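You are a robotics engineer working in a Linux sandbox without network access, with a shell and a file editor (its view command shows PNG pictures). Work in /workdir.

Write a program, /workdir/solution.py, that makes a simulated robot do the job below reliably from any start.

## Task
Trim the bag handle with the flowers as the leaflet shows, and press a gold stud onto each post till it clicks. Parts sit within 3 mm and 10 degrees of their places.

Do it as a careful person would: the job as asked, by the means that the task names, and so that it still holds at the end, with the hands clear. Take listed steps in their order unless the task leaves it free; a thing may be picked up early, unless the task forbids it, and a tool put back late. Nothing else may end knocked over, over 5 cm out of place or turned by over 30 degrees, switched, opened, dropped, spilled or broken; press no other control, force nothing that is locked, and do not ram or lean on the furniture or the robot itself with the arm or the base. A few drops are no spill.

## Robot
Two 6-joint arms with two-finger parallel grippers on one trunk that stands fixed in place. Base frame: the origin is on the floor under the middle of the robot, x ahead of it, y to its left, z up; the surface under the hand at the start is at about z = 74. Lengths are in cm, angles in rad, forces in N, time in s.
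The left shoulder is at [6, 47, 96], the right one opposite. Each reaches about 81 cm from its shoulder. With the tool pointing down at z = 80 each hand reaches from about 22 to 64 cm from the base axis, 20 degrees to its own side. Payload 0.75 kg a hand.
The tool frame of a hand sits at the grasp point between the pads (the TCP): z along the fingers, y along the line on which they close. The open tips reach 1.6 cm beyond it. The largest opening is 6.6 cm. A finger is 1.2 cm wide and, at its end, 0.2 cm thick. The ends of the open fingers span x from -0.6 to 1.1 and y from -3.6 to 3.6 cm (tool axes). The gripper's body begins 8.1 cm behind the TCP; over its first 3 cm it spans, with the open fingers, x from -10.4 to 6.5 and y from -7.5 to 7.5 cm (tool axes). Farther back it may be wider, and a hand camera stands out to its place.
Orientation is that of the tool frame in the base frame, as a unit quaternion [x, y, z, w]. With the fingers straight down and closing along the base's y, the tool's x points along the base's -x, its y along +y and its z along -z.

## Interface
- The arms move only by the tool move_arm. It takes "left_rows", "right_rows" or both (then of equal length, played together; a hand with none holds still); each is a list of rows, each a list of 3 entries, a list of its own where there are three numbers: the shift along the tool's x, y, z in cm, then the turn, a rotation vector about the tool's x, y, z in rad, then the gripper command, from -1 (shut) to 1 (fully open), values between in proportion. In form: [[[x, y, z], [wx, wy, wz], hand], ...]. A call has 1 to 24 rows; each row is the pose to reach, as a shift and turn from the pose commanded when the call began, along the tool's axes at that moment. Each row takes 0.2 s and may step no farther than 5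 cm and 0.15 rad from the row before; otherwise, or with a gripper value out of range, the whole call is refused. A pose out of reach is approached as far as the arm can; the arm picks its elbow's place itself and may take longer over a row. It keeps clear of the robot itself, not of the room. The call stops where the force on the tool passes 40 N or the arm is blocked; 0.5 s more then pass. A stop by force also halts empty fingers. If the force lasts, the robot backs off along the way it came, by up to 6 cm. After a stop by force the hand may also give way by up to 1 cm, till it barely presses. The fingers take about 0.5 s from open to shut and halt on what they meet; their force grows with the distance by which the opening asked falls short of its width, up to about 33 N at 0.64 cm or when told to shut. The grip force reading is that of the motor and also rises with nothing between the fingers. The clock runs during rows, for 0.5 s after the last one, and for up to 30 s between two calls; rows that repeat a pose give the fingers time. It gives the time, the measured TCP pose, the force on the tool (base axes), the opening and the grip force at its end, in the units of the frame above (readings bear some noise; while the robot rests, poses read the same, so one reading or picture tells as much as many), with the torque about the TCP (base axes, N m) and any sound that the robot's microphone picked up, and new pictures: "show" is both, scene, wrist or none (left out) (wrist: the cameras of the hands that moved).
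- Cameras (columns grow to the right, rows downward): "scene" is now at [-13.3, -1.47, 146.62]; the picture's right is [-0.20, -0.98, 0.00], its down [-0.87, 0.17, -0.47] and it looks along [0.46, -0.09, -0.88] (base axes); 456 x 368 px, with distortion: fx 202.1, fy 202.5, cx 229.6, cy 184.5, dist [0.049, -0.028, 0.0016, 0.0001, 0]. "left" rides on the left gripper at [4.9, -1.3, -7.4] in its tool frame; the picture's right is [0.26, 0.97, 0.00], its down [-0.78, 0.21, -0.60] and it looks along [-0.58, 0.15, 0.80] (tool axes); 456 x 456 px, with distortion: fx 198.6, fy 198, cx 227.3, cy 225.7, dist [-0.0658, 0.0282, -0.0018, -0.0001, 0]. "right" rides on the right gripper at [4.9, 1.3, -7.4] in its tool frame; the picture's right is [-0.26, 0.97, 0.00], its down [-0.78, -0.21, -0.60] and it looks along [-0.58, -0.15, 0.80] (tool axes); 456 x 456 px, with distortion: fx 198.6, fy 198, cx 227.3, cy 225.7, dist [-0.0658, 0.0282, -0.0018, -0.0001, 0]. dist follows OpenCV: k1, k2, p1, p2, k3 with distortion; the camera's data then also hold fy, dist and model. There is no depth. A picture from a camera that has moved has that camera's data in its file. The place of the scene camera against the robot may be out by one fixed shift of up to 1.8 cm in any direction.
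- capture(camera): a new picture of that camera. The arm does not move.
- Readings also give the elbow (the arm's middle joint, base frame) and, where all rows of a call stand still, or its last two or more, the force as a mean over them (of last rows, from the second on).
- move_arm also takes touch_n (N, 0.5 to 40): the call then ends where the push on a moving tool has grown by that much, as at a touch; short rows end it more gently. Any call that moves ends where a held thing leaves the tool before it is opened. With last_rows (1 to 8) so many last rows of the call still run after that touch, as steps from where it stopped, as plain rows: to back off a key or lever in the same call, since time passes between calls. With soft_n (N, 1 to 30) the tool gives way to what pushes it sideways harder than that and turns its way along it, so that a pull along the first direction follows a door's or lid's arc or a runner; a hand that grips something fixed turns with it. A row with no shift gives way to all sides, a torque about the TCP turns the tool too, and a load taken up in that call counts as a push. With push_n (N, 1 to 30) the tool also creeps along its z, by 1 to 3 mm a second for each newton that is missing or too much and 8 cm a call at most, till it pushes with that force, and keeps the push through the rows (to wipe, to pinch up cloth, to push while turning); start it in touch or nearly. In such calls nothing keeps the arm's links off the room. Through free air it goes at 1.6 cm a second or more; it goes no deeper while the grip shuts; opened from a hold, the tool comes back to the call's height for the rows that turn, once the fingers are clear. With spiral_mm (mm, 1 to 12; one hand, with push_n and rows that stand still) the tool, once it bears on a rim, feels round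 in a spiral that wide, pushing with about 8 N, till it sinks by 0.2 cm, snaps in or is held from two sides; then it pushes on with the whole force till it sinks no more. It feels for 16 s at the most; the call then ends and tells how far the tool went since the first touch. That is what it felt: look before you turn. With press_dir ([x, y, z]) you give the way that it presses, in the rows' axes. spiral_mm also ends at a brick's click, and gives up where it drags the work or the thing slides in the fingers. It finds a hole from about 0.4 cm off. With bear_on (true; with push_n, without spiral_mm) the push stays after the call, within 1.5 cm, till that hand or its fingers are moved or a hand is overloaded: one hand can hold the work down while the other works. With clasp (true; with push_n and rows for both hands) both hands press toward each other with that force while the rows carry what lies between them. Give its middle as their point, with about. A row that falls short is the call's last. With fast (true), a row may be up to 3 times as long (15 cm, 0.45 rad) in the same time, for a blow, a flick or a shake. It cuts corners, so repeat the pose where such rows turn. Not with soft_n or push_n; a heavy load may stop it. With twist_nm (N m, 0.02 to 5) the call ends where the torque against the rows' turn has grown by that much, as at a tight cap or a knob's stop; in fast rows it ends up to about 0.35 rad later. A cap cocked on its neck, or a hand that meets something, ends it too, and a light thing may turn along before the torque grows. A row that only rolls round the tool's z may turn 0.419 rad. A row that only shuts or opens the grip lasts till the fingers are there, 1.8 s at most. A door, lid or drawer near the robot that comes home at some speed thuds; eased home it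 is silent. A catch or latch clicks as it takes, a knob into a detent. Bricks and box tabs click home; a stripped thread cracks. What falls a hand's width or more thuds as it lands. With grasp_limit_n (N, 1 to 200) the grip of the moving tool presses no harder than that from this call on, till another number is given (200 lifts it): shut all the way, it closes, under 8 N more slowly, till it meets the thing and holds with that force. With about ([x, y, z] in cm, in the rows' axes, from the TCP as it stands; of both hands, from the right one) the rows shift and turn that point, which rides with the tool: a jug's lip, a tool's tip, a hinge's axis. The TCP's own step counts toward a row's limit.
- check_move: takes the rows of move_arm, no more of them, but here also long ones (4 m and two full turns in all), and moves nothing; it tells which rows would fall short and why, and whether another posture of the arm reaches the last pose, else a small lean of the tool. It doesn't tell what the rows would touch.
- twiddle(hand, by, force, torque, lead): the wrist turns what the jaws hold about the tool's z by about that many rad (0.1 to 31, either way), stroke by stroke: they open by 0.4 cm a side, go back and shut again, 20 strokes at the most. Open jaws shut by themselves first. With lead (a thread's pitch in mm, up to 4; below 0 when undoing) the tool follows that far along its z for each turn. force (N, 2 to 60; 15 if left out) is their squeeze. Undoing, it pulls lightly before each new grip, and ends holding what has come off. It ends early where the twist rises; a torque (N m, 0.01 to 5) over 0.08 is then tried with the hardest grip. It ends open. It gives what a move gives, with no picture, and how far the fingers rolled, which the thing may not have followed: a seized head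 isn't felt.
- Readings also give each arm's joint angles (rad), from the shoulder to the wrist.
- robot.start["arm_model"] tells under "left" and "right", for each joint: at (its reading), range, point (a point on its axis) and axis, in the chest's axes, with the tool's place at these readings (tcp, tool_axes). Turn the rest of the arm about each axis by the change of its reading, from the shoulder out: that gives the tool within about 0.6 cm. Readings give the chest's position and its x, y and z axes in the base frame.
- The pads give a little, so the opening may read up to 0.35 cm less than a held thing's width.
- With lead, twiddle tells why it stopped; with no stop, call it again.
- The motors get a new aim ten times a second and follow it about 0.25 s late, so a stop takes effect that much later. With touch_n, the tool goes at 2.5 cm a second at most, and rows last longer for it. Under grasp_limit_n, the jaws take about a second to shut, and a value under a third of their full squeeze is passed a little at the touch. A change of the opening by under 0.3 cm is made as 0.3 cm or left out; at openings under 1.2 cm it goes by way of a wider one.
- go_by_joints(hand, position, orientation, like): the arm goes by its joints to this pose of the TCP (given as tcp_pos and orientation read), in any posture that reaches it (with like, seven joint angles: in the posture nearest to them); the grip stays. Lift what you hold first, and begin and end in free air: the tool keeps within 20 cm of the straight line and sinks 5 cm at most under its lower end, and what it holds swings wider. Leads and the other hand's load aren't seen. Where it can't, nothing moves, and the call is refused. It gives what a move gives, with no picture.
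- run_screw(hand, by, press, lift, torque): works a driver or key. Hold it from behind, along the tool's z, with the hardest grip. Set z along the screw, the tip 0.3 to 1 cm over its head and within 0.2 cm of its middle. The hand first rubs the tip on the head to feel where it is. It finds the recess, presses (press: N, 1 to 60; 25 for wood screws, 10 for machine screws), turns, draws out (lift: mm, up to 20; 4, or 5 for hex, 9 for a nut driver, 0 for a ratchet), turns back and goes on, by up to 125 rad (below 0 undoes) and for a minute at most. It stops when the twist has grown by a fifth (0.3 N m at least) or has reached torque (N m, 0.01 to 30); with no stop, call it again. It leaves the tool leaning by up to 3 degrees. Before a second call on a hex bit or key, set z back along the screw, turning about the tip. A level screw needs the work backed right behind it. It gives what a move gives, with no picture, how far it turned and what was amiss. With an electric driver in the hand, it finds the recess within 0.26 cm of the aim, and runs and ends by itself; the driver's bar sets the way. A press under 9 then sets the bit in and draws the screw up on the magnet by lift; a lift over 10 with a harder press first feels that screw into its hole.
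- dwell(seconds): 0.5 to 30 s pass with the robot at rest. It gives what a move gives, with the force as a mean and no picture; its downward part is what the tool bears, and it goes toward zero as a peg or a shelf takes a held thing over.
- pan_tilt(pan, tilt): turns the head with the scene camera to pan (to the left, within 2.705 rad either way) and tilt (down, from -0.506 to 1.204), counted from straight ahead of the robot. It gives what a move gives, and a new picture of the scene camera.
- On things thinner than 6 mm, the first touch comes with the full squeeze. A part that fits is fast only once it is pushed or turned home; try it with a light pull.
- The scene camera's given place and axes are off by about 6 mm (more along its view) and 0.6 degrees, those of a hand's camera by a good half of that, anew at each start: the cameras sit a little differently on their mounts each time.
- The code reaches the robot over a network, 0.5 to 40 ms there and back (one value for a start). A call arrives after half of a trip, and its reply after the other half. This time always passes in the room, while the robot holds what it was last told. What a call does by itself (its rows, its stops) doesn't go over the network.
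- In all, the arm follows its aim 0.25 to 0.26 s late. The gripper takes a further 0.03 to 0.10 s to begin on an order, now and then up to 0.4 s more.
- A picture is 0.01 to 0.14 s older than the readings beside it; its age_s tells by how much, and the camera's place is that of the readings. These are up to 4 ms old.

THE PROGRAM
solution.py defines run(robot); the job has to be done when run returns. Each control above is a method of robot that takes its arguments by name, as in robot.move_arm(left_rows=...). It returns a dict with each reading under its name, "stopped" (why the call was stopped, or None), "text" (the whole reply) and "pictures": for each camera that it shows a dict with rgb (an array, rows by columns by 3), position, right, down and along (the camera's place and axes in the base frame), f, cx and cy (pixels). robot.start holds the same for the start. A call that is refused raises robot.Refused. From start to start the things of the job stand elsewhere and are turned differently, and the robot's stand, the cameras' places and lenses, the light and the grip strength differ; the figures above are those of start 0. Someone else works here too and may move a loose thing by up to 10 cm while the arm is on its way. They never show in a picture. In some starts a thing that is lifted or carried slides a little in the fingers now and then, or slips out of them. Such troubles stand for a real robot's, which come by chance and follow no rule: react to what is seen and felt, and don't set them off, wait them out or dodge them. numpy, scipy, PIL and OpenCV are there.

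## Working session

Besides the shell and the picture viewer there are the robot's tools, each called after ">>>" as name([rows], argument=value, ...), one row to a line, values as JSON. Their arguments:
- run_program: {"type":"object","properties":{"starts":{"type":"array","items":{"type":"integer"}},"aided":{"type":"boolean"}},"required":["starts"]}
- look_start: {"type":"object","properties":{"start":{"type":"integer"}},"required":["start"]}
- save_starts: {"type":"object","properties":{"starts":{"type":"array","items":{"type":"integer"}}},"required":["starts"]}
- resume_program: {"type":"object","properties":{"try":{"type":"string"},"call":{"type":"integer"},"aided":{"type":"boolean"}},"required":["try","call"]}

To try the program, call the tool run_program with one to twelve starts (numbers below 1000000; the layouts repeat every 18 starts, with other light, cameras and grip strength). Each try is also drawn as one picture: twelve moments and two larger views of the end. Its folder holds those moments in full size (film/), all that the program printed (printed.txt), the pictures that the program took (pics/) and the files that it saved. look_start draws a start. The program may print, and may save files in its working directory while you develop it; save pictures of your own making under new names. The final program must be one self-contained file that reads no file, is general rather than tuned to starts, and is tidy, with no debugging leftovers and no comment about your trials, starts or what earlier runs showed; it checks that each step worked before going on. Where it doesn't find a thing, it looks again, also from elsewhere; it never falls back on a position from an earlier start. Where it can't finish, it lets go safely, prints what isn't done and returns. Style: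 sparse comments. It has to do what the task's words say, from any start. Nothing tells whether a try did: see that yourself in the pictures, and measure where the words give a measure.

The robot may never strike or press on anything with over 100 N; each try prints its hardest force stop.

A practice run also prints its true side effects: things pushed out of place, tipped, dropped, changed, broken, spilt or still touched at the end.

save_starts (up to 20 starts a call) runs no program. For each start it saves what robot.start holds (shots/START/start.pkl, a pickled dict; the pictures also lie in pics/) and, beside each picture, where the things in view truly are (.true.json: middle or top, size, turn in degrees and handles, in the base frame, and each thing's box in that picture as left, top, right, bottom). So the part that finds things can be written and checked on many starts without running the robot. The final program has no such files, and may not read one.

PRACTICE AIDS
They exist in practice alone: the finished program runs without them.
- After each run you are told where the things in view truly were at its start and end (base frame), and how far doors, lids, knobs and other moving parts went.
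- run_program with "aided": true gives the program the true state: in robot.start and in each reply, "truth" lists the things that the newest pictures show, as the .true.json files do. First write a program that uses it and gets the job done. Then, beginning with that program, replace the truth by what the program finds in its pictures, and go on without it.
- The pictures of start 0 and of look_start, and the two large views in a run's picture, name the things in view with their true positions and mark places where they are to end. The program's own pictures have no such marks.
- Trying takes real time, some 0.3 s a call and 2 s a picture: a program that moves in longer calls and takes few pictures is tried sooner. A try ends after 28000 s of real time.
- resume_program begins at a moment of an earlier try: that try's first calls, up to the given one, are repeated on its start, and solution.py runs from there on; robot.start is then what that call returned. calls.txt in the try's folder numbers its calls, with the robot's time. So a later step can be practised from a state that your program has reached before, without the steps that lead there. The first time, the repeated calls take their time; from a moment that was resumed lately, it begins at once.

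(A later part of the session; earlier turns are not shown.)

>>> run_program(starts=[37,38,39,58,41,42,43,45,46,49,50,53], aided=true)

```text
start 37: the program ran to its end; ended at 948 s after 418 calls; force stops 0; side effects: none; picture: runs/028_start37/film.png
truly, at the start (base frame, cm): large flower middle [35.5, 22.6, 75.8], turned -33.0 degrees; large flower middle [27.1, 25.7, 75.8], turned -84.0 degrees; large flower middle [36.4, 14.6, 75.8], turned -16.0 degrees; large flower middle [28.9, 9.8, 75.8], turned -50.0 degrees; large flower middle [28.0, 17.7, 75.8], turned -67.0 degrees; small flower middle [34.4, -28.9, 75.8], turned -76.0 degrees; small flower middle [40.8, -32.6, 75.8], turned -25.0 degrees; small flower middle [34.7, -22.4, 75.8], turned -93.0 degrees; small flower middle [41.2, -26.0, 75.8], turned -42.0 degrees; small flower middle [34.0, -35.5, 75.8], turned -59.0 degrees; press stud middle [32.6, -8.9, 74.7], turned -154.0 degrees; press stud middle [37.8, -11.6, 74.7], turned 28.0 degrees; press stud middle [23.5, 2.2, 74.7], turned -49.0 degrees; press stud middle [27.5, -2.3, 74.7], turned 72.0 degrees; small peg board middle [37.6, -29.1, 75.0], turned -93.0 degrees; large peg board middle [31.9, 18.2, 75.0], turned -84.0 degrees
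truly, at the end (base frame, cm): large flower middle [49.5, 8.1, 75.8], turned -31.0 degrees; large flower middle [49.5, 2.5, 75.8], turned -150.0 degrees; large flower middle [49.5, -3.1, 75.8], turned 30.0 degrees; large flower middle [49.5, -8.7, 75.8], turned -90.0 degrees; large flower middle [49.4, -14.3, 75.8], turned -150.0 degrees; small flower middle [49.5, 8.0, 76.1], turned -90.0 degrees; small flower middle [49.5, 2.5, 76.1], turned -18.0 degrees; small flower middle [49.5, -3.1, 76.1], turned -19.0 degrees; small flower middle [49.5, -8.7, 76.1], turned -20.0 degrees; press stud middle [49.5, 8.1, 76.8], turned -140.0 degrees; press stud middle [49.5, -3.1, 76.8], turned -106.0 degrees; press stud middle [49.5, 2.5, 76.8], turned 132.0 degrees; small peg board middle [37.2, -29.5, 75.0], turned -93.0 degrees; letter c stamp middle [37.4, -53.7, 76.0], turned -90.0 degrees; letter e stamp middle [43.6, -53.7, 76.0], turned -90.0 degrees; letter a stamp middle [37.4, -58.9, 76.0], turned -90.0 degrees
367 no click 3 34
377 snag a gold stud is lost from sight 
389 found STUD T(27.3 -4.0 74.0 y-47 t0)
Done: ten flowers sit in their places and five studs have clicked.
END -1 0 0 0 0 | 0 0 -1 -2 1 | 0.8 0.8 0.8 0.8 0.8
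seated 15 calls 418 cpu 117

start 38: the program ran to its end; ended at 1097 s after 456 calls; force stops 0; side effects: none; picture: runs/028_start38/film.png
truly, at the start (base frame, cm): large flower middle [47.8, 35.8, 75.8], turned -30.0 degrees; large flower middle [39.3, 38.5, 75.8], turned -81.0 degrees; large flower middle [49.0, 27.9, 75.8], turned -13.0 degrees; large flower middle [41.8, 22.7, 75.8], turned -47.0 degrees; large flower middle [40.5, 30.6, 75.8], turned -64.0 degrees; small flower middle [43.6, -18.4, 75.8], turned -75.0 degrees; small flower middle [50.2, -21.8, 75.8], turned -24.0 degrees; small flower middle [43.8, -11.8, 75.8], turned -92.0 degrees; small flower middle [50.4, -15.3, 75.8], turned -41.0 degrees; small flower middle [43.4, -24.9, 75.8], turned -58.0 degrees; press stud middle [41.0, -6.0, 74.7], turned -38.0 degrees; press stud middle [33.5, 34.1, 74.7], turned -9.0 degrees; press stud middle [36.9, -0.4, 74.7], turned -110.0 degrees; press stud middle [42.2, 14.0, 74.7], turned -170.0 degrees; small peg board middle [46.9, -18.4, 75.0], turned -92.0 degrees; large peg board middle [44.5, 31.2, 75.0], turned -81.0 degrees
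truly, at the end (base frame, cm): large flower middle [59.6, 18.1, 75.8], turned -31.0 degrees; large flower middle [59.5, 12.6, 75.8], turned -153.0 degrees; large flower middle [59.5, 7.0, 75.8], turned -90.0 degrees; large flower middle [59.5, 1.4, 75.8], turned 25.0 degrees; large flower middle [59.5, -4.3, 75.8], turned -154.0 degrees; small flower middle [59.7, 18.1, 76.1], turned -18.0 degrees; small flower middle [59.5, 12.6, 76.1], turned 52.0 degrees; press stud middle [59.6, 18.2, 76.8], turned 41.0 degrees; press stud middle [59.5, 12.6, 76.8], turned 177.0 degrees; large peg board middle [44.0, 31.6, 75.0], turned -81.0 degrees; letter c stamp middle [47.4, -43.7, 76.0], turned -90.0 degrees; letter a stamp middle [47.4, -48.9, 76.0], turned -90.0 degrees; letter m stamp middle [47.4, -54.1, 76.0], turned -90.0 degrees; letter e stamp middle [53.6, -43.7, 76.0], turned -90.0 degrees; type board middle [50.5, -51.5, 74.3], turned -90.0 degrees; heart stamp middle [55.3, -48.8, 76.0], turned -82.0 degrees
101 snag the large yellow flower has moved 
103 found LARGE T(40.3 30.8 75.4 y-64 t0)
168 snag the small yellow flower has moved 
170 found SMALL T(50.2 -21.8 75.4 y-24 t0)
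306 snag a gold stud is lost from sight 
314 found STUD T(37.8 8.5 74.0 y-171 t0)
340 no click 1 34
370 no click 2 34
400 snag a gold stud has moved 
420 found STUD T(48.7 0.2 74.0 y-20 t0)
441 no click 4 34
Done: ten flowers sit in their places and five studs have clicked.
END -1 -3 0 -5 -4 | 0 -2 0 -7 -1 | 0.8 0.8 0.8 0.8 0.8
seated 15 calls 456 cpu 132

start 39: the program ran to its end; ended at 934 s after 404 calls; force stops 0; side effects: none; picture: runs/028_start39/film.png
truly, at the start (base frame, cm): large flower middle [48.7, 36.3, 75.8], turned -37.0 degrees; large flower middle [40.6, 40.1, 75.8], turned -88.0 degrees; large flower middle [48.9, 28.3, 75.8], turned -20.0 degrees; large flower middle [41.1, 24.1, 75.8], turned -54.0 degrees; large flower middle [40.8, 32.1, 75.8], turned -71.0 degrees; small flower middle [43.3, -8.8, 75.8], turned -88.0 degrees; small flower middle [48.9, -13.6, 75.8], turned -37.0 degrees; small flower middle [44.9, -2.4, 75.8], turned -105.0 degrees; small flower middle [50.6, -7.2, 75.8], turned -54.0 degrees; small flower middle [41.7, -15.2, 75.8], turned -71.0 degrees; press stud middle [35.7, 51.8, 74.7], turned 16.0 degrees; press stud middle [34.9, 20.8, 74.7], turned 18.0 degrees; press stud middle [47.2, 5.0, 74.7], turned 19.0 degrees; press stud middle [36.0, -24.3, 74.7], turned -42.0 degrees; press stud middle [33.7, 32.8, 74.7], turned -49.0 degrees; large peg board middle [44.8, 32.2, 75.0], turned -88.0 degrees
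truly, at the end (base frame, cm): large flower middle [59.6, 23.2, 75.8], turned -90.0 degrees; large flower middle [59.5, 17.6, 75.8], turned -151.0 degrees; large flower middle [59.5, 12.0, 75.8], turned -30.0 degrees; large flower middle [59.5, 6.4, 75.8], turned -90.0 degrees; large flower middle [59.4, 0.8, 75.8], turned -150.0 degrees; small flower middle [59.6, 23.1, 76.1], turned -90.0 degrees; small flower middle [59.6, 17.6, 76.1], turned -17.0 degrees; press stud middle [59.5, 23.2, 76.8], turned -10.0 degrees; letter c stamp middle [47.4, -38.7, 76.0], turned -90.0 degrees; large peg board middle [44.5, 32.3, 75.0], turned -88.0 degrees; letter a stamp middle [47.4, -43.9, 76.0], turned -90.0 degrees; letter m stamp middle [47.4, -49.1, 76.0], turned -90.0 degrees; letter e stamp middle [53.6, -38.7, 76.0], turned -90.0 degrees; type board middle [50.5, -46.5, 74.3], turned -90.0 degrees; heart stamp middle [53.6, -43.9, 76.0], turned -90.0 degrees; letter l stamp middle [53.6, -49.1, 76.0], turned -90.0 degrees
278 snag something is in the way 
295 snag the left arm was stopped : the held thing left the tool; th
Done: ten flowers sit in their places and five studs have clicked.
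END 0 -1 0 0 0 | 0 1 0 1 -5 | 0.8 0.8 0.8 0.8 0.8
seated 15 calls 404 cpu 125

start 58: the program ran to its end; ended at 913 s after 403 calls; force stops 0; side effects: none; picture: runs/028_start58/film.png
truly, at the start (base frame, cm): large flower middle [46.3, 17.2, 75.8], turned -40.0 degrees; large flower middle [38.4, 21.4, 75.8], turned -91.0 degrees; large flower middle [46.1, 9.2, 75.8], turned -23.0 degrees; large flower middle [38.1, 5.4, 75.8], turned -57.0 degrees; large flower middle [38.2, 13.4, 75.8], turned -74.0 degrees; small flower middle [41.4, -30.8, 75.8], turned -59.0 degrees; small flower middle [48.6, -32.3, 75.8], turned -8.0 degrees; small flower middle [39.7, -24.4, 75.8], turned -76.0 degrees; small flower middle [47.0, -25.9, 75.8], turned -25.0 degrees; small flower middle [43.0, -37.2, 75.8], turned -42.0 degrees; press stud middle [45.0, -16.4, 74.7], turned 78.0 degrees; press stud middle [66.8, 8.6, 74.7], turned 178.0 degrees; press stud middle [56.1, 15.9, 74.7], turned -34.0 degrees; press stud middle [34.4, -14.6, 74.7], turned -158.0 degrees; press stud middle [32.1, -27.0, 74.7], turned 38.0 degrees; small peg board middle [44.5, -29.9, 75.0], turned -76.0 degrees
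truly, at the end (base frame, cm): large flower middle [59.4, 3.1, 75.8], turned -89.0 degrees; large flower middle [59.4, -2.5, 75.8], turned -151.0 degrees; large flower middle [59.5, -8.0, 75.8], turned -87.0 degrees; large flower middle [59.4, -13.7, 75.8], turned -94.0 degrees; large flower middle [59.5, -19.2, 75.8], turned -154.0 degrees; small flower middle [59.5, 3.1, 76.1], turned -15.0 degrees; small flower middle [59.4, -2.6, 76.1], turned -90.0 degrees; press stud middle [59.4, -2.4, 76.8], turned 178.0 degrees; press stud middle [59.4, 3.2, 76.8], turned -85.0 degrees; small peg board middle [44.3, -30.0, 75.0], turned -76.0 degrees; letter c stamp middle [47.4, -58.7, 76.0], turned -90.0 degrees; large peg board middle [42.0, 13.5, 75.0], turned -91.0 degrees; letter a stamp middle [47.4, -63.9, 76.0], turned -90.0 degrees; letter e stamp middle [53.6, -58.7, 76.0], turned -90.0 degrees; heart stamp middle [53.6, -63.9, 76.0], turned -90.0 degrees
41 snag the large blue flower is lost from sight 
45 found LARGE T(42.5 -9.6 74.0 y-116 t0)
82 snag the large white flower is not in the fingers 
86 found LARGE T(46.1 9.5 75.4 y-23 t0)
Done: ten flowers sit in their places and five studs have clicked.
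END 1 -1 3 -4 -4 | 3 0 0 -2 -4 | 0.8 0.8 0.8 0.8 0.8
seated 15 calls 403 cpu 107

start 41: the program ran to its end; ended at 1616 s after 425 calls; force stops 0; side effects: none; picture: runs/028_start41/film.png
truly, at the start (base frame, cm): large flower middle [37.0, 22.9, 75.8], turned -48.0 degrees; large flower middle [29.7, 28.1, 75.8], turned -99.0 degrees; large flower middle [35.9, 15.0, 75.8], turned -31.0 degrees; large flower middle [27.4, 12.3, 75.8], turned -65.0 degrees; large flower middle [28.5, 20.2, 75.8], turned -82.0 degrees; small flower middle [31.5, -21.6, 75.8], turned -73.0 degrees; small flower middle [38.2, -24.8, 75.8], turned -22.0 degrees; small flower middle [31.5, -15.0, 75.8], turned -90.0 degrees; small flower middle [38.1, -18.3, 75.8], turned -39.0 degrees; small flower middle [31.5, -28.2, 75.8], turned -56.0 degrees; press stud middle [25.5, -18.7, 74.7], turned -41.0 degrees; press stud middle [33.4, 35.5, 74.7], turned -82.0 degrees; press stud middle [29.9, -5.2, 74.7], turned 2.0 degrees; press stud middle [41.5, -4.2, 74.7], turned -94.0 degrees; press stud middle [44.4, -13.2, 74.7], turned 62.0 degrees; large peg board middle [32.5, 19.6, 75.0], turned -99.0 degrees
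truly, at the end (base frame, cm): large flower middle [49.5, 8.2, 75.8], turned -30.0 degrees; large flower middle [49.6, 2.7, 75.8], turned -31.0 degrees; large flower middle [49.5, -2.4, 76.8], turned -24.0 degrees; large flower middle [27.3, 12.2, 75.8], turned -65.0 degrees; large flower middle [28.6, 20.1, 75.8], turned -82.0 degrees; small flower middle [31.5, -21.6, 75.8], turned -73.0 degrees; small flower middle [38.2, -24.8, 75.8], turned -22.0 degrees; small flower middle [31.5, -15.0, 75.8], turned -90.0 degrees; small flower middle [38.1, -18.3, 75.8], turned -39.0 degrees; small flower middle [31.5, -28.2, 75.8], turned -56.0 degrees; press stud middle [25.5, -18.7, 74.7], turned -41.0 degrees; press stud middle [29.9, -5.2, 74.7], turned 2.0 degrees; press stud middle [41.5, -4.2, 74.7], turned -94.0 degrees; press stud middle [44.4, -13.2, 74.7], turned 62.0 degrees; letter c stamp middle [37.4, -53.7, 76.0], turned -90.0 degrees; small peg board middle [34.8, -21.5, 75.0], turned -90.0 degrees
65 not on post 2 large
75 found LARGE T(49.5 -2.4 74.4 y-24 t40)
77 snag the large white flower has moved 
80 not on post 2 large
88 found LARGE T(49.5 -2.4 74.4 y-24 t40)
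89 snag the large white flower has moved 
92 not on post 2 large
100 found LARGE T(49.5 -2.4 74.4 y-24 t40)
101 snag the large white flower has moved 
104 not on post 2 large
112 found LARGE T(49.5 -2.4 74.4 y-24 t40)
114 snag the large white flower has moved 
117 not on post 2 large
125 found LARGE T(49.5 -2.4 74.4 y-24 t40)
126 snag the large white flower has moved 
129 not on post 2 large
137 found LARGE T(49.5 -2.4 74.4 y-24 t40)
139 snag the large white flower has moved 
142 not on post 2 large
150 found LARGE T(49.5 -2.4 74.4 y-24 t40)
152 snag the large white flower has moved 
155 not on post 2 large
163 found LARGE T(49.5 -2.4 74.4 y-24 t40)
164 snag the large white flower has moved 
167 not on post 2 large
175 found LARGE T(49.5 -2.4 74.4 y-24 t40)
176 snag the large white flower has moved 
179 not on post 2 large
188 snag the large white flower has moved 
191 not on post 2 large
204 not on post 2 large
217 not on post 2 large
229 not on post 2 large
241 not on post 2 large
253 not on post 2 large
266 not on post 2 large
278 not on post 2 large
290 not on post 2 large
302 not on post 2 large
314 not on post 2 large
327 not on post 2 large
339 not on post 2 large
352 not on post 2 large
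365 not on post 2 large
377 not on post 2 large
389 not on post 2 large
401 not on post 2 large
413 not on post 2 large
Stopped: the large white flower would not go onto post 3. Not done: the large white flower, the large purple flower, the large yellow flower, the small white flower, the small yellow flower, the small red flower, the small pink flower, the small blue flower, 5 studs.
END 0 -1 6! ? ? | ? ? ? ? ? | ? ? ? ? ?
seated 2 calls 425 cpu 162

start 42: the program ran to its end; ended at 906 s after 404 calls; force stops 0; side effects: none; picture: runs/028_start42/film.png
truly, at the start (base frame, cm): large flower middle [40.9, 24.8, 75.8], turned -46.0 degrees; large flower middle [33.4, 29.8, 75.8], turned -97.0 degrees; large flower middle [39.9, 16.9, 75.8], turned -29.0 degrees; large flower middle [31.4, 13.9, 75.8], turned -63.0 degrees; large flower middle [32.4, 21.8, 75.8], turned -80.0 degrees; small flower middle [28.9, -18.9, 75.8], turned -76.0 degrees; small flower middle [35.3, -22.6, 75.8], turned -25.0 degrees; small flower middle [29.3, -12.3, 75.8], turned -93.0 degrees; small flower middle [35.7, -16.0, 75.8], turned -42.0 degrees; small flower middle [28.5, -25.5, 75.8], turned -59.0 degrees; press stud middle [36.2, 0.7, 74.7], turned -49.0 degrees; press stud middle [26.6, -32.9, 74.7], turned -140.0 degrees; press stud middle [32.1, 1.5, 74.7], turned 95.0 degrees; press stud middle [29.4, 6.6, 74.7], turned 16.0 degrees; press stud middle [44.7, 2.8, 74.7], turned 84.0 degrees; small peg board middle [32.2, -19.0, 75.0], turned -93.0 degrees
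truly, at the end (base frame, cm): large flower middle [49.6, 13.2, 75.8], turned -30.0 degrees; large flower middle [49.6, 7.7, 75.8], turned -150.0 degrees; large flower middle [49.5, 2.0, 75.8], turned -30.0 degrees; large flower middle [49.6, -3.5, 75.8], turned -90.0 degrees; large flower middle [49.5, -9.2, 75.8], turned -90.0 degrees; small flower middle [49.6, 13.1, 76.1], turned -89.0 degrees; small flower middle [49.6, 7.7, 76.1], turned 55.0 degrees; small flower middle [49.5, 1.9, 76.1], turned -91.0 degrees; small flower middle [49.7, -3.6, 76.1], turned -18.0 degrees; press stud middle [49.6, 13.2, 76.8], turned -22.0 degrees; press stud middle [49.6, 7.6, 76.8], turned 108.0 degrees; letter c stamp middle [37.4, -48.7, 76.0], turned -90.0 degrees; letter e stamp middle [43.6, -48.7, 76.0], turned -90.0 degrees; letter a stamp middle [37.4, -53.9, 76.0], turned -90.0 degrees; large peg board middle [36.0, 21.5, 75.0], turned -97.0 degrees; heart stamp middle [43.6, -53.9, 76.0], turned -90.0 degrees
121 snag the small white flower is not in the fingers 
129 found SMALL T(28.0 -18.8 75.4 y-112 t0)
333 no click 2 34
388 no click 4 34
Done: ten flowers sit in their places and five studs have clicked.
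END 0 0 0 0 0 | 1 1 -1 0 -1 | 0.8 0.8 0.8 0.8 0.8
seated 15 calls 404 cpu 121

start 43: the program ran to its end; ended at 928 s after 396 calls; force stops 1, the hardest at 43 N; side effects: none; picture: runs/028_start43/film.png
truly, at the start (base frame, cm): large flower middle [36.8, 25.8, 75.8], turned -34.0 degrees; large flower middle [28.5, 29.0, 75.8], turned -85.0 degrees; large flower middle [37.6, 17.8, 75.8], turned -17.0 degrees; large flower middle [30.0, 13.1, 75.8], turned -51.0 degrees; large flower middle [29.2, 21.0, 75.8], turned -68.0 degrees; small flower middle [33.9, -18.4, 75.8], turned -66.0 degrees; small flower middle [40.9, -20.8, 75.8], turned -15.0 degrees; small flower middle [33.0, -11.9, 75.8], turned -83.0 degrees; small flower middle [40.1, -14.3, 75.8], turned -32.0 degrees; small flower middle [34.8, -24.9, 75.8], turned -49.0 degrees; press stud middle [29.2, -36.2, 74.7], turned -168.0 degrees; press stud middle [37.7, -2.2, 74.7], turned 51.0 degrees; press stud middle [24.0, 3.3, 74.7], turned -126.0 degrees; small peg board middle [37.2, -17.9, 75.0], turned -83.0 degrees; large peg board middle [33.2, 21.4, 75.0], turned -85.0 degrees; bag handle middle [49.5, 2.0, 75.9], turned -90.0 degrees
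truly, at the end (base frame, cm): large flower middle [49.6, 13.2, 75.8], turned -29.0 degrees; large flower middle [49.6, 7.6, 75.8], turned -30.0 degrees; large flower middle [49.5, 2.0, 75.8], turned 30.0 degrees; large flower middle [49.5, -3.7, 75.8], turned -89.0 degrees; large flower middle [49.5, -9.3, 75.8], turned -90.0 degrees; small flower middle [49.7, 13.2, 76.1], turned -15.0 degrees; small flower middle [49.6, 7.7, 76.1], turned 55.0 degrees; small flower middle [49.5, 1.9, 76.1], turned -91.0 degrees; press stud middle [49.6, 7.5, 76.8], turned -32.0 degrees; press stud middle [49.5, 1.9, 76.8], turned 89.0 degrees; press stud middle [49.6, 13.1, 76.8], turned -60.0 degrees; letter c stamp middle [37.4, -48.7, 76.0], turned -90.0 degrees; letter e stamp middle [43.6, -48.7, 76.0], turned -90.0 degrees; letter a stamp middle [37.4, -53.9, 76.0], turned -90.0 degrees; large peg board middle [32.7, 21.7, 75.0], turned -84.0 degrees; heart stamp middle [43.6, -53.9, 76.0], turned -90.0 degrees
240 snag something is in the way 
250 found STUD T(24.0 3.3 74.0 y-126 t0)
273 snag the left arm was stopped : the force on the tool passed its
382 no click 4 34
Done: ten flowers sit in their places and five studs have clicked.
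END 1 0 0 1 0 | 3 1 -1 1 0 | 0.8 0.8 0.8 0.8 0.8
seated 15 calls 396 cpu 118

start 45: the program ran to its end; ended at 1101 s after 486 calls; force stops 1, the hardest at 41 N; side effects: none; picture: runs/028_start45/film.png
truly, at the start (base frame, cm): large flower middle [47.7, 34.6, 75.8], turned -41.0 degrees; large flower middle [39.9, 38.9, 75.8], turned -92.0 degrees; large flower middle [47.4, 26.6, 75.8], turned -24.0 degrees; large flower middle [39.2, 22.9, 75.8], turned -58.0 degrees; large flower middle [39.6, 30.9, 75.8], turned -75.0 degrees; small flower middle [40.9, -15.4, 75.8], turned -90.0 degrees; small flower middle [46.3, -20.5, 75.8], turned -39.0 degrees; small flower middle [42.8, -9.1, 75.8], turned -107.0 degrees; small flower middle [48.2, -14.2, 75.8], turned -56.0 degrees; small flower middle [38.9, -21.7, 75.8], turned -73.0 degrees; press stud middle [67.6, -9.1, 74.7], turned -33.0 degrees; press stud middle [39.9, 13.5, 74.7], turned 175.0 degrees; press stud middle [57.9, 33.3, 74.7], turned -177.0 degrees; press stud middle [45.0, 12.8, 74.7], turned -147.0 degrees; press stud middle [41.6, 2.6, 74.7], turned -87.0 degrees; small peg board middle [44.0, -16.3, 75.0], turned -107.0 degrees
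truly, at the end (base frame, cm): large flower middle [59.6, 18.3, 75.8], turned -30.0 degrees; large flower middle [59.6, 12.7, 75.8], turned -153.0 degrees; large flower middle [59.6, 7.1, 75.8], turned -86.0 degrees; large flower middle [59.6, 1.6, 75.8], turned -94.0 degrees; large flower middle [59.6, -4.0, 75.8], turned -89.0 degrees; small flower middle [59.7, 18.3, 76.1], turned -22.0 degrees; small flower middle [59.7, 12.7, 76.1], turned -22.0 degrees; small flower middle [59.6, 7.0, 76.1], turned -85.0 degrees; small flower middle [59.6, 1.5, 76.1], turned -93.0 degrees; small flower middle [59.7, -4.1, 76.1], turned -17.0 degrees; press stud middle [59.6, 1.5, 76.8], turned -43.0 degrees; press stud middle [59.6, -4.1, 76.8], turned 123.0 degrees; press stud middle [59.6, 12.7, 76.8], turned -163.0 degrees; press stud middle [59.6, 18.3, 76.8], turned -161.0 degrees; press stud middle [59.6, 7.1, 76.8], turned -98.0 degrees; large peg board middle [43.2, 31.1, 75.0], turned -92.0 degrees
307 straighten large 2 -7
316 straighten small 2 5
328 straighten large 2 -10
413 no click 2 34
421 snag the left arm was stopped : the force on the tool passed its
Done: ten flowers sit in their places and five studs have clicked.
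END 0 -3 4 -4 1 | -4 -4 5 -3 1 | 0.8 0.8 0.8 0.8 0.8
seated 15 calls 486 cpu 136

start 46: the program ran to its end; ended at 1001 s after 450 calls; force stops 0; side effects: none; picture: runs/028_start46/film.png
truly, at the start (base frame, cm): large flower middle [47.1, 26.1, 75.8], turned -32.0 degrees; large flower middle [38.6, 29.1, 75.8], turned -83.0 degrees; large flower middle [48.1, 18.2, 75.8], turned -15.0 degrees; large flower middle [40.7, 13.2, 75.8], turned -49.0 degrees; large flower middle [39.6, 21.1, 75.8], turned -66.0 degrees; small flower middle [41.6, -18.1, 75.8], turned -84.0 degrees; small flower middle [47.5, -22.6, 75.8], turned -33.0 degrees; small flower middle [42.8, -11.7, 75.8], turned -101.0 degrees; small flower middle [48.8, -16.1, 75.8], turned -50.0 degrees; small flower middle [40.4, -24.6, 75.8], turned -67.0 degrees; press stud middle [33.6, -16.7, 74.7], turned -157.0 degrees; press stud middle [31.8, 17.3, 74.7], turned -67.0 degrees; press stud middle [41.2, -0.8, 74.7], turned -142.0 degrees; press stud middle [47.4, 6.7, 74.7], turned 178.0 degrees; large peg board middle [43.6, 21.7, 75.0], turned -83.0 degrees; small peg board middle [44.8, -18.7, 75.0], turned -101.0 degrees
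truly, at the end (base frame, cm): large flower middle [59.4, 8.0, 75.8], turned -91.0 degrees; large flower middle [59.4, 2.4, 75.8], turned -89.0 degrees; large flower middle [59.5, -3.2, 75.8], turned 31.0 degrees; large flower middle [59.5, -8.7, 75.8], turned -88.0 degrees; large flower middle [59.5, -14.4, 75.8], turned -89.0 degrees; small flower middle [59.5, 8.0, 76.1], turned -16.0 degrees; small flower middle [59.5, 2.4, 76.1], turned -16.0 degrees; small flower middle [59.5, -3.3, 76.1], turned -89.0 degrees; press stud middle [59.4, 2.5, 76.8], turned -113.0 degrees; press stud middle [59.4, 8.1, 76.8], turned 140.0 degrees; large peg board middle [43.3, 21.8, 75.0], turned -83.0 degrees; letter c stamp middle [47.4, -53.7, 76.0], turned -90.0 degrees; small peg board middle [44.5, -19.1, 75.0], turned -101.0 degrees; letter a stamp middle [47.4, -58.9, 76.0], turned -90.0 degrees; letter e stamp middle [53.6, -53.7, 76.0], turned -90.0 degrees; letter m stamp middle [47.4, -64.1, 76.0], turned -90.0 degrees
21 snag something is in the way 
141 snag the large yellow flower has moved 
143 found LARGE T(34.9 6.1 74.0 y-59 t0)
438 straighten small 0 13
447 snag the left arm was stopped : the held thing left the tool; th
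Done: ten flowers sit in their places and five studs have clicked.
END -1 1 1 2 1 | 2 2 1 3 1 | 0.8 0.8 0.8 0.8 0.8
seated 15 calls 450 cpu 119

start 49: the program ran to its end; ended at 749 s after 340 calls; force stops 0; side effects: none; picture: runs/028_start49/film.png
truly, at the start (base frame, cm): large flower middle [41.9, 37.2, 75.8], turned -35.0 degrees; large flower middle [33.7, 40.7, 75.8], turned -86.0 degrees; large flower middle [42.5, 29.2, 75.8], turned -18.0 degrees; large flower middle [34.7, 24.7, 75.8], turned -52.0 degrees; large flower middle [34.2, 32.7, 75.8], turned -69.0 degrees; small flower middle [34.8, -11.9, 75.8], turned -79.0 degrees; small flower middle [41.1, -15.8, 75.8], turned -28.0 degrees; small flower middle [35.4, -5.4, 75.8], turned -96.0 degrees; small flower middle [41.7, -9.3, 75.8], turned -45.0 degrees; small flower middle [34.2, -18.5, 75.8], turned -62.0 degrees; press stud middle [38.0, 12.5, 74.7], turned 100.0 degrees; press stud middle [25.9, -4.8, 74.7], turned -147.0 degrees; press stud middle [32.3, 51.7, 74.7], turned -179.0 degrees; press stud middle [36.7, 8.0, 74.7], turned -91.0 degrees; press stud middle [35.3, 17.5, 74.7], turned 131.0 degrees; small peg board middle [38.1, -12.2, 75.0], turned -96.0 degrees
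truly, at the end (base frame, cm): large flower middle [49.5, 23.3, 75.8], turned -30.0 degrees; large flower middle [49.5, 17.7, 75.8], turned -150.0 degrees; large flower middle [49.5, 12.1, 75.8], turned -30.0 degrees; large flower middle [49.5, 6.5, 75.8], turned -30.0 degrees; large flower middle [49.5, 0.9, 75.8], turned -30.0 degrees; small flower middle [49.6, 23.3, 76.1], turned -18.0 degrees; small flower middle [49.5, 17.8, 76.1], turned 54.0 degrees; small flower middle [49.6, 0.8, 76.1], turned -16.0 degrees; press stud middle [49.5, 23.3, 76.8], turned 107.0 degrees; press stud middle [49.5, 0.9, 76.8], turned -103.0 degrees; press stud middle [49.5, 17.7, 76.8], turned 133.0 degrees; letter c stamp middle [37.4, -38.7, 76.0], turned -90.0 degrees; letter a stamp middle [37.4, -43.9, 76.0], turned -90.0 degrees; large peg board middle [38.0, 33.1, 75.0], turned -86.0 degrees; letter m stamp middle [37.4, -49.1, 76.0], turned -90.0 degrees; letter e stamp middle [43.6, -38.7, 76.0], turned -90.0 degrees
133 snag the small yellow flower is lost from sight 
137 found SMALL T(41.2 1.0 74.0 y31 t0)
275 no click 2 34
Done: ten flowers sit in their places and five studs have clicked.
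END 0 0 0 0 0 | 0 0 0 1 2 | 0.8 0.8 0.8 0.8 0.8
seated 15 calls 340 cpu 109

start 50: the program ran to its end; ended at 1086 s after 472 calls; force stops 0; side effects: none; picture: runs/028_start50/film.png
truly, at the start (base frame, cm): large flower middle [50.6, 22.6, 75.8], turned -47.0 degrees; large flower middle [43.2, 27.7, 75.8], turned -98.0 degrees; large flower middle [49.5, 14.7, 75.8], turned -30.0 degrees; large flower middle [41.0, 11.9, 75.8], turned -64.0 degrees; large flower middle [42.1, 19.8, 75.8], turned -81.0 degrees; small flower middle [42.8, -20.7, 75.8], turned -68.0 degrees; small flower middle [49.8, -23.3, 75.8], turned -17.0 degrees; small flower middle [42.2, -14.1, 75.8], turned -85.0 degrees; small flower middle [49.1, -16.8, 75.8], turned -34.0 degrees; small flower middle [43.5, -27.3, 75.8], turned -51.0 degrees; press stud middle [37.7, 34.6, 74.7], turned 67.0 degrees; press stud middle [38.0, -1.6, 74.7], turned -106.0 degrees; press stud middle [34.1, 24.5, 74.7], turned -36.0 degrees; press stud middle [53.7, -4.1, 74.7], turned 90.0 degrees; small peg board middle [46.1, -20.3, 75.0], turned -85.0 degrees; large peg board middle [46.1, 19.2, 75.0], turned -98.0 degrees
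truly, at the end (base frame, cm): large flower middle [59.6, 13.3, 75.8], turned -31.0 degrees; large flower middle [59.6, 7.7, 75.8], turned -155.0 degrees; large flower middle [59.6, 2.1, 75.8], turned 34.0 degrees; large flower middle [59.6, -3.5, 75.8], turned -92.0 degrees; large flower middle [59.6, -9.1, 75.8], turned -149.0 degrees; small flower middle [59.7, 13.3, 76.1], turned -22.0 degrees; small flower middle [59.7, 7.7, 76.1], turned 49.0 degrees; small flower middle [59.6, 2.0, 76.1], turned -93.0 degrees; small flower middle [59.6, -3.6, 76.1], turned -92.0 degrees; small flower middle [59.6, -9.2, 76.1], turned -93.0 degrees; press stud middle [59.6, 7.7, 76.8], turned 70.0 degrees; press stud middle [59.6, -9.1, 76.8], turned -88.0 degrees; press stud middle [59.6, 2.1, 76.8], turned -140.0 degrees; press stud middle [59.6, 13.3, 76.8], turned 0.0 degrees; press stud middle [59.6, -3.5, 76.8], turned 71.0 degrees; letter c stamp middle [47.4, -48.7, 76.0], turned -90.0 degrees
98 snag the large yellow flower has moved 
100 found LARGE T(35.8 4.6 74.0 y-122 t0)
102 snag the large yellow flower has moved 
104 found LARGE T(35.8 4.6 74.0 y-122 t0)
106 snag the large yellow flower has moved 
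108 found LARGE T(35.8 4.6 74.0 y-122 t0)
248 straighten small 2 -13
258 straighten large 2 11
269 straighten small 2 -9
307 no click 0 34
402 snag something is in the way 
441 no click 4 34
449 no click 4 37
456 no click 4 40
Done: ten flowers sit in their places and five studs have clicked.
END -1 -5 4 -2 1 | -4 -5 -3 -2 -3 | 0.8 0.8 0.8 0.8 0.8
seated 15 calls 472 cpu 145

start 53: the program ran to its end; ended at 924 s after 391 calls; force stops 0; side effects: none; picture: runs/028_start53/film.png
truly, at the start (base frame, cm): large flower middle [35.6, 28.0, 75.8], turned -37.0 degrees; large flower middle [27.4, 31.7, 75.8], turned -88.0 degrees; large flower middle [35.9, 20.1, 75.8], turned -20.0 degrees; large flower middle [28.0, 15.7, 75.8], turned -54.0 degrees; large flower middle [27.7, 23.7, 75.8], turned -71.0 degrees; small flower middle [31.2, -18.4, 75.8], turned -76.0 degrees; small flower middle [37.7, -21.9, 75.8], turned -25.0 degrees; small flower middle [31.4, -11.8, 75.8], turned -93.0 degrees; small flower middle [38.0, -15.4, 75.8], turned -42.0 degrees; small flower middle [30.9, -25.0, 75.8], turned -59.0 degrees; press stud middle [31.4, 47.9, 74.7], turned 138.0 degrees; press stud middle [24.6, -13.7, 74.7], turned -62.0 degrees; press stud middle [47.5, 28.5, 74.7], turned -129.0 degrees; press stud middle [44.2, -4.0, 74.7], turned -129.0 degrees; press stud middle [34.9, 9.9, 74.7], turned -158.0 degrees; large peg board middle [31.7, 23.9, 75.0], turned -88.0 degrees
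truly, at the end (base frame, cm): large flower middle [49.5, 18.2, 75.8], turned -30.0 degrees; large flower middle [49.4, 12.6, 75.8], turned -31.0 degrees; large flower middle [49.4, 7.0, 75.8], turned -30.0 degrees; large flower middle [49.5, 1.3, 75.8], turned 30.0 degrees; large flower middle [49.4, -4.2, 75.8], turned -90.0 degrees; small flower middle [49.5, 18.1, 76.1], turned -18.0 degrees; small flower middle [49.5, 12.6, 76.1], turned 53.0 degrees; small flower middle [49.5, 1.3, 76.1], turned -89.0 degrees; small flower middle [49.5, -4.3, 76.1], turned -18.0 degrees; press stud middle [49.5, 18.2, 76.8], turned 125.0 degrees; press stud middle [49.5, 1.4, 76.8], turned -12.0 degrees; press stud middle [49.5, -4.2, 76.8], turned -115.0 degrees; press stud middle [49.5, 12.6, 76.8], turned -159.0 degrees; letter c stamp middle [37.4, -43.7, 76.0], turned -90.0 degrees; letter a stamp middle [37.4, -48.9, 76.0], turned -90.0 degrees; letter e stamp middle [43.6, -43.7, 76.0], turned -90.0 degrees
92 snag the large yellow flower is lost from sight 
96 found LARGE T(33.3 -1.5 74.0 y-106 t0)
159 snag the right arm was stopped ): the held thing left the tool; t
165 found SMALL T(37.0 1.4 74.0 y33 t0)
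353 found STUD T(47.5 28.5 74.0 y-129 t0)
377 no click 2 34
Done: ten flowers sit in their places and five studs have clicked.
END 0 -1 0 0 0 | 0 -1 -3 1 0 | 0.8 0.8 0.8 0.8 0.8
seated 15 calls 391 cpu 118
```

```bash
cd /workdir && ls && wc -l src/*.py && cat mk.sh && cat ed.py
```

```text
__pycache__
base.py
block.pkl
cal1.py
cal2.py
cal3.py
cal4.py
cam.py
col.py
colset.pkl
dev
ed.py
fing.pkl
fing.py
fing2.py
fing3.py
kin.py
lay.pkl
lib.py
mk.sh
mont.py
onA.pkl
onset.pkl
pics
pics.py
plot.py
replay.py
runs
shots
solution.py
src
src_old
src_v2
src_v3
src_v4
src_v5
src_v6
start0
studerr.pkl
studset.pkl
sub.py
t1.py
t2.py
t_bias.py
t_block.py
t_colrep.py
t_colset.py
t_crop.py
t_det.py
t_det2.py
t_dome.py
t_fall.py
t_fing.py
t_fing2.py
t_fp.py
t_fr.py
t_fr2.py
t_hand.py
t_held.py
t_hue.py
t_inhand.py
t_lay.py
t_lay2.py
t_lead.py
t_miss.py
t_move.py
t_on.py
t_on2.py
t_onset.py
t_open.py
t_ov.py
t_plan.py
t_press.py
t_rect.py
t_sat.py
t_slip.py
t_st1.py
t_st2.py
t_stat.py
t_studerr.py
t_studset.py
t_sum.py
t_surv.py
t_survf.py
t_thr.py
t_trunk.py
t_yaw.py
tr.sh
up.py
v
   72 src/a_geom.py
  143 src/b_view.py
  216 src/c_model.py
  180 src/d_arm.py
  177 src/e_find.py
  135 src/f_plan.py
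  602 src/g_job.py
 1525 total
#!/bin/bash
cd /workdir; cat src/*.py "$@" > solution.py; python3 -m py_compile solution.py
def sub(f,a,b):
    f=f if '/' in f else 'src/'+f+'.py'
    s=open(f).read(); assert s.count(a)==1,(f,a,s.count(a)); open(f,'w').write(s.replace(a,b))
def span(f,a,b,new):
    f=f if '/' in f else 'src/'+f+'.py'
    s=open(f).read(); i=s.index(a); j=s.index(b,i) if b else len(s); open(f,'w').write(s[:i]+new+s[j:])
```

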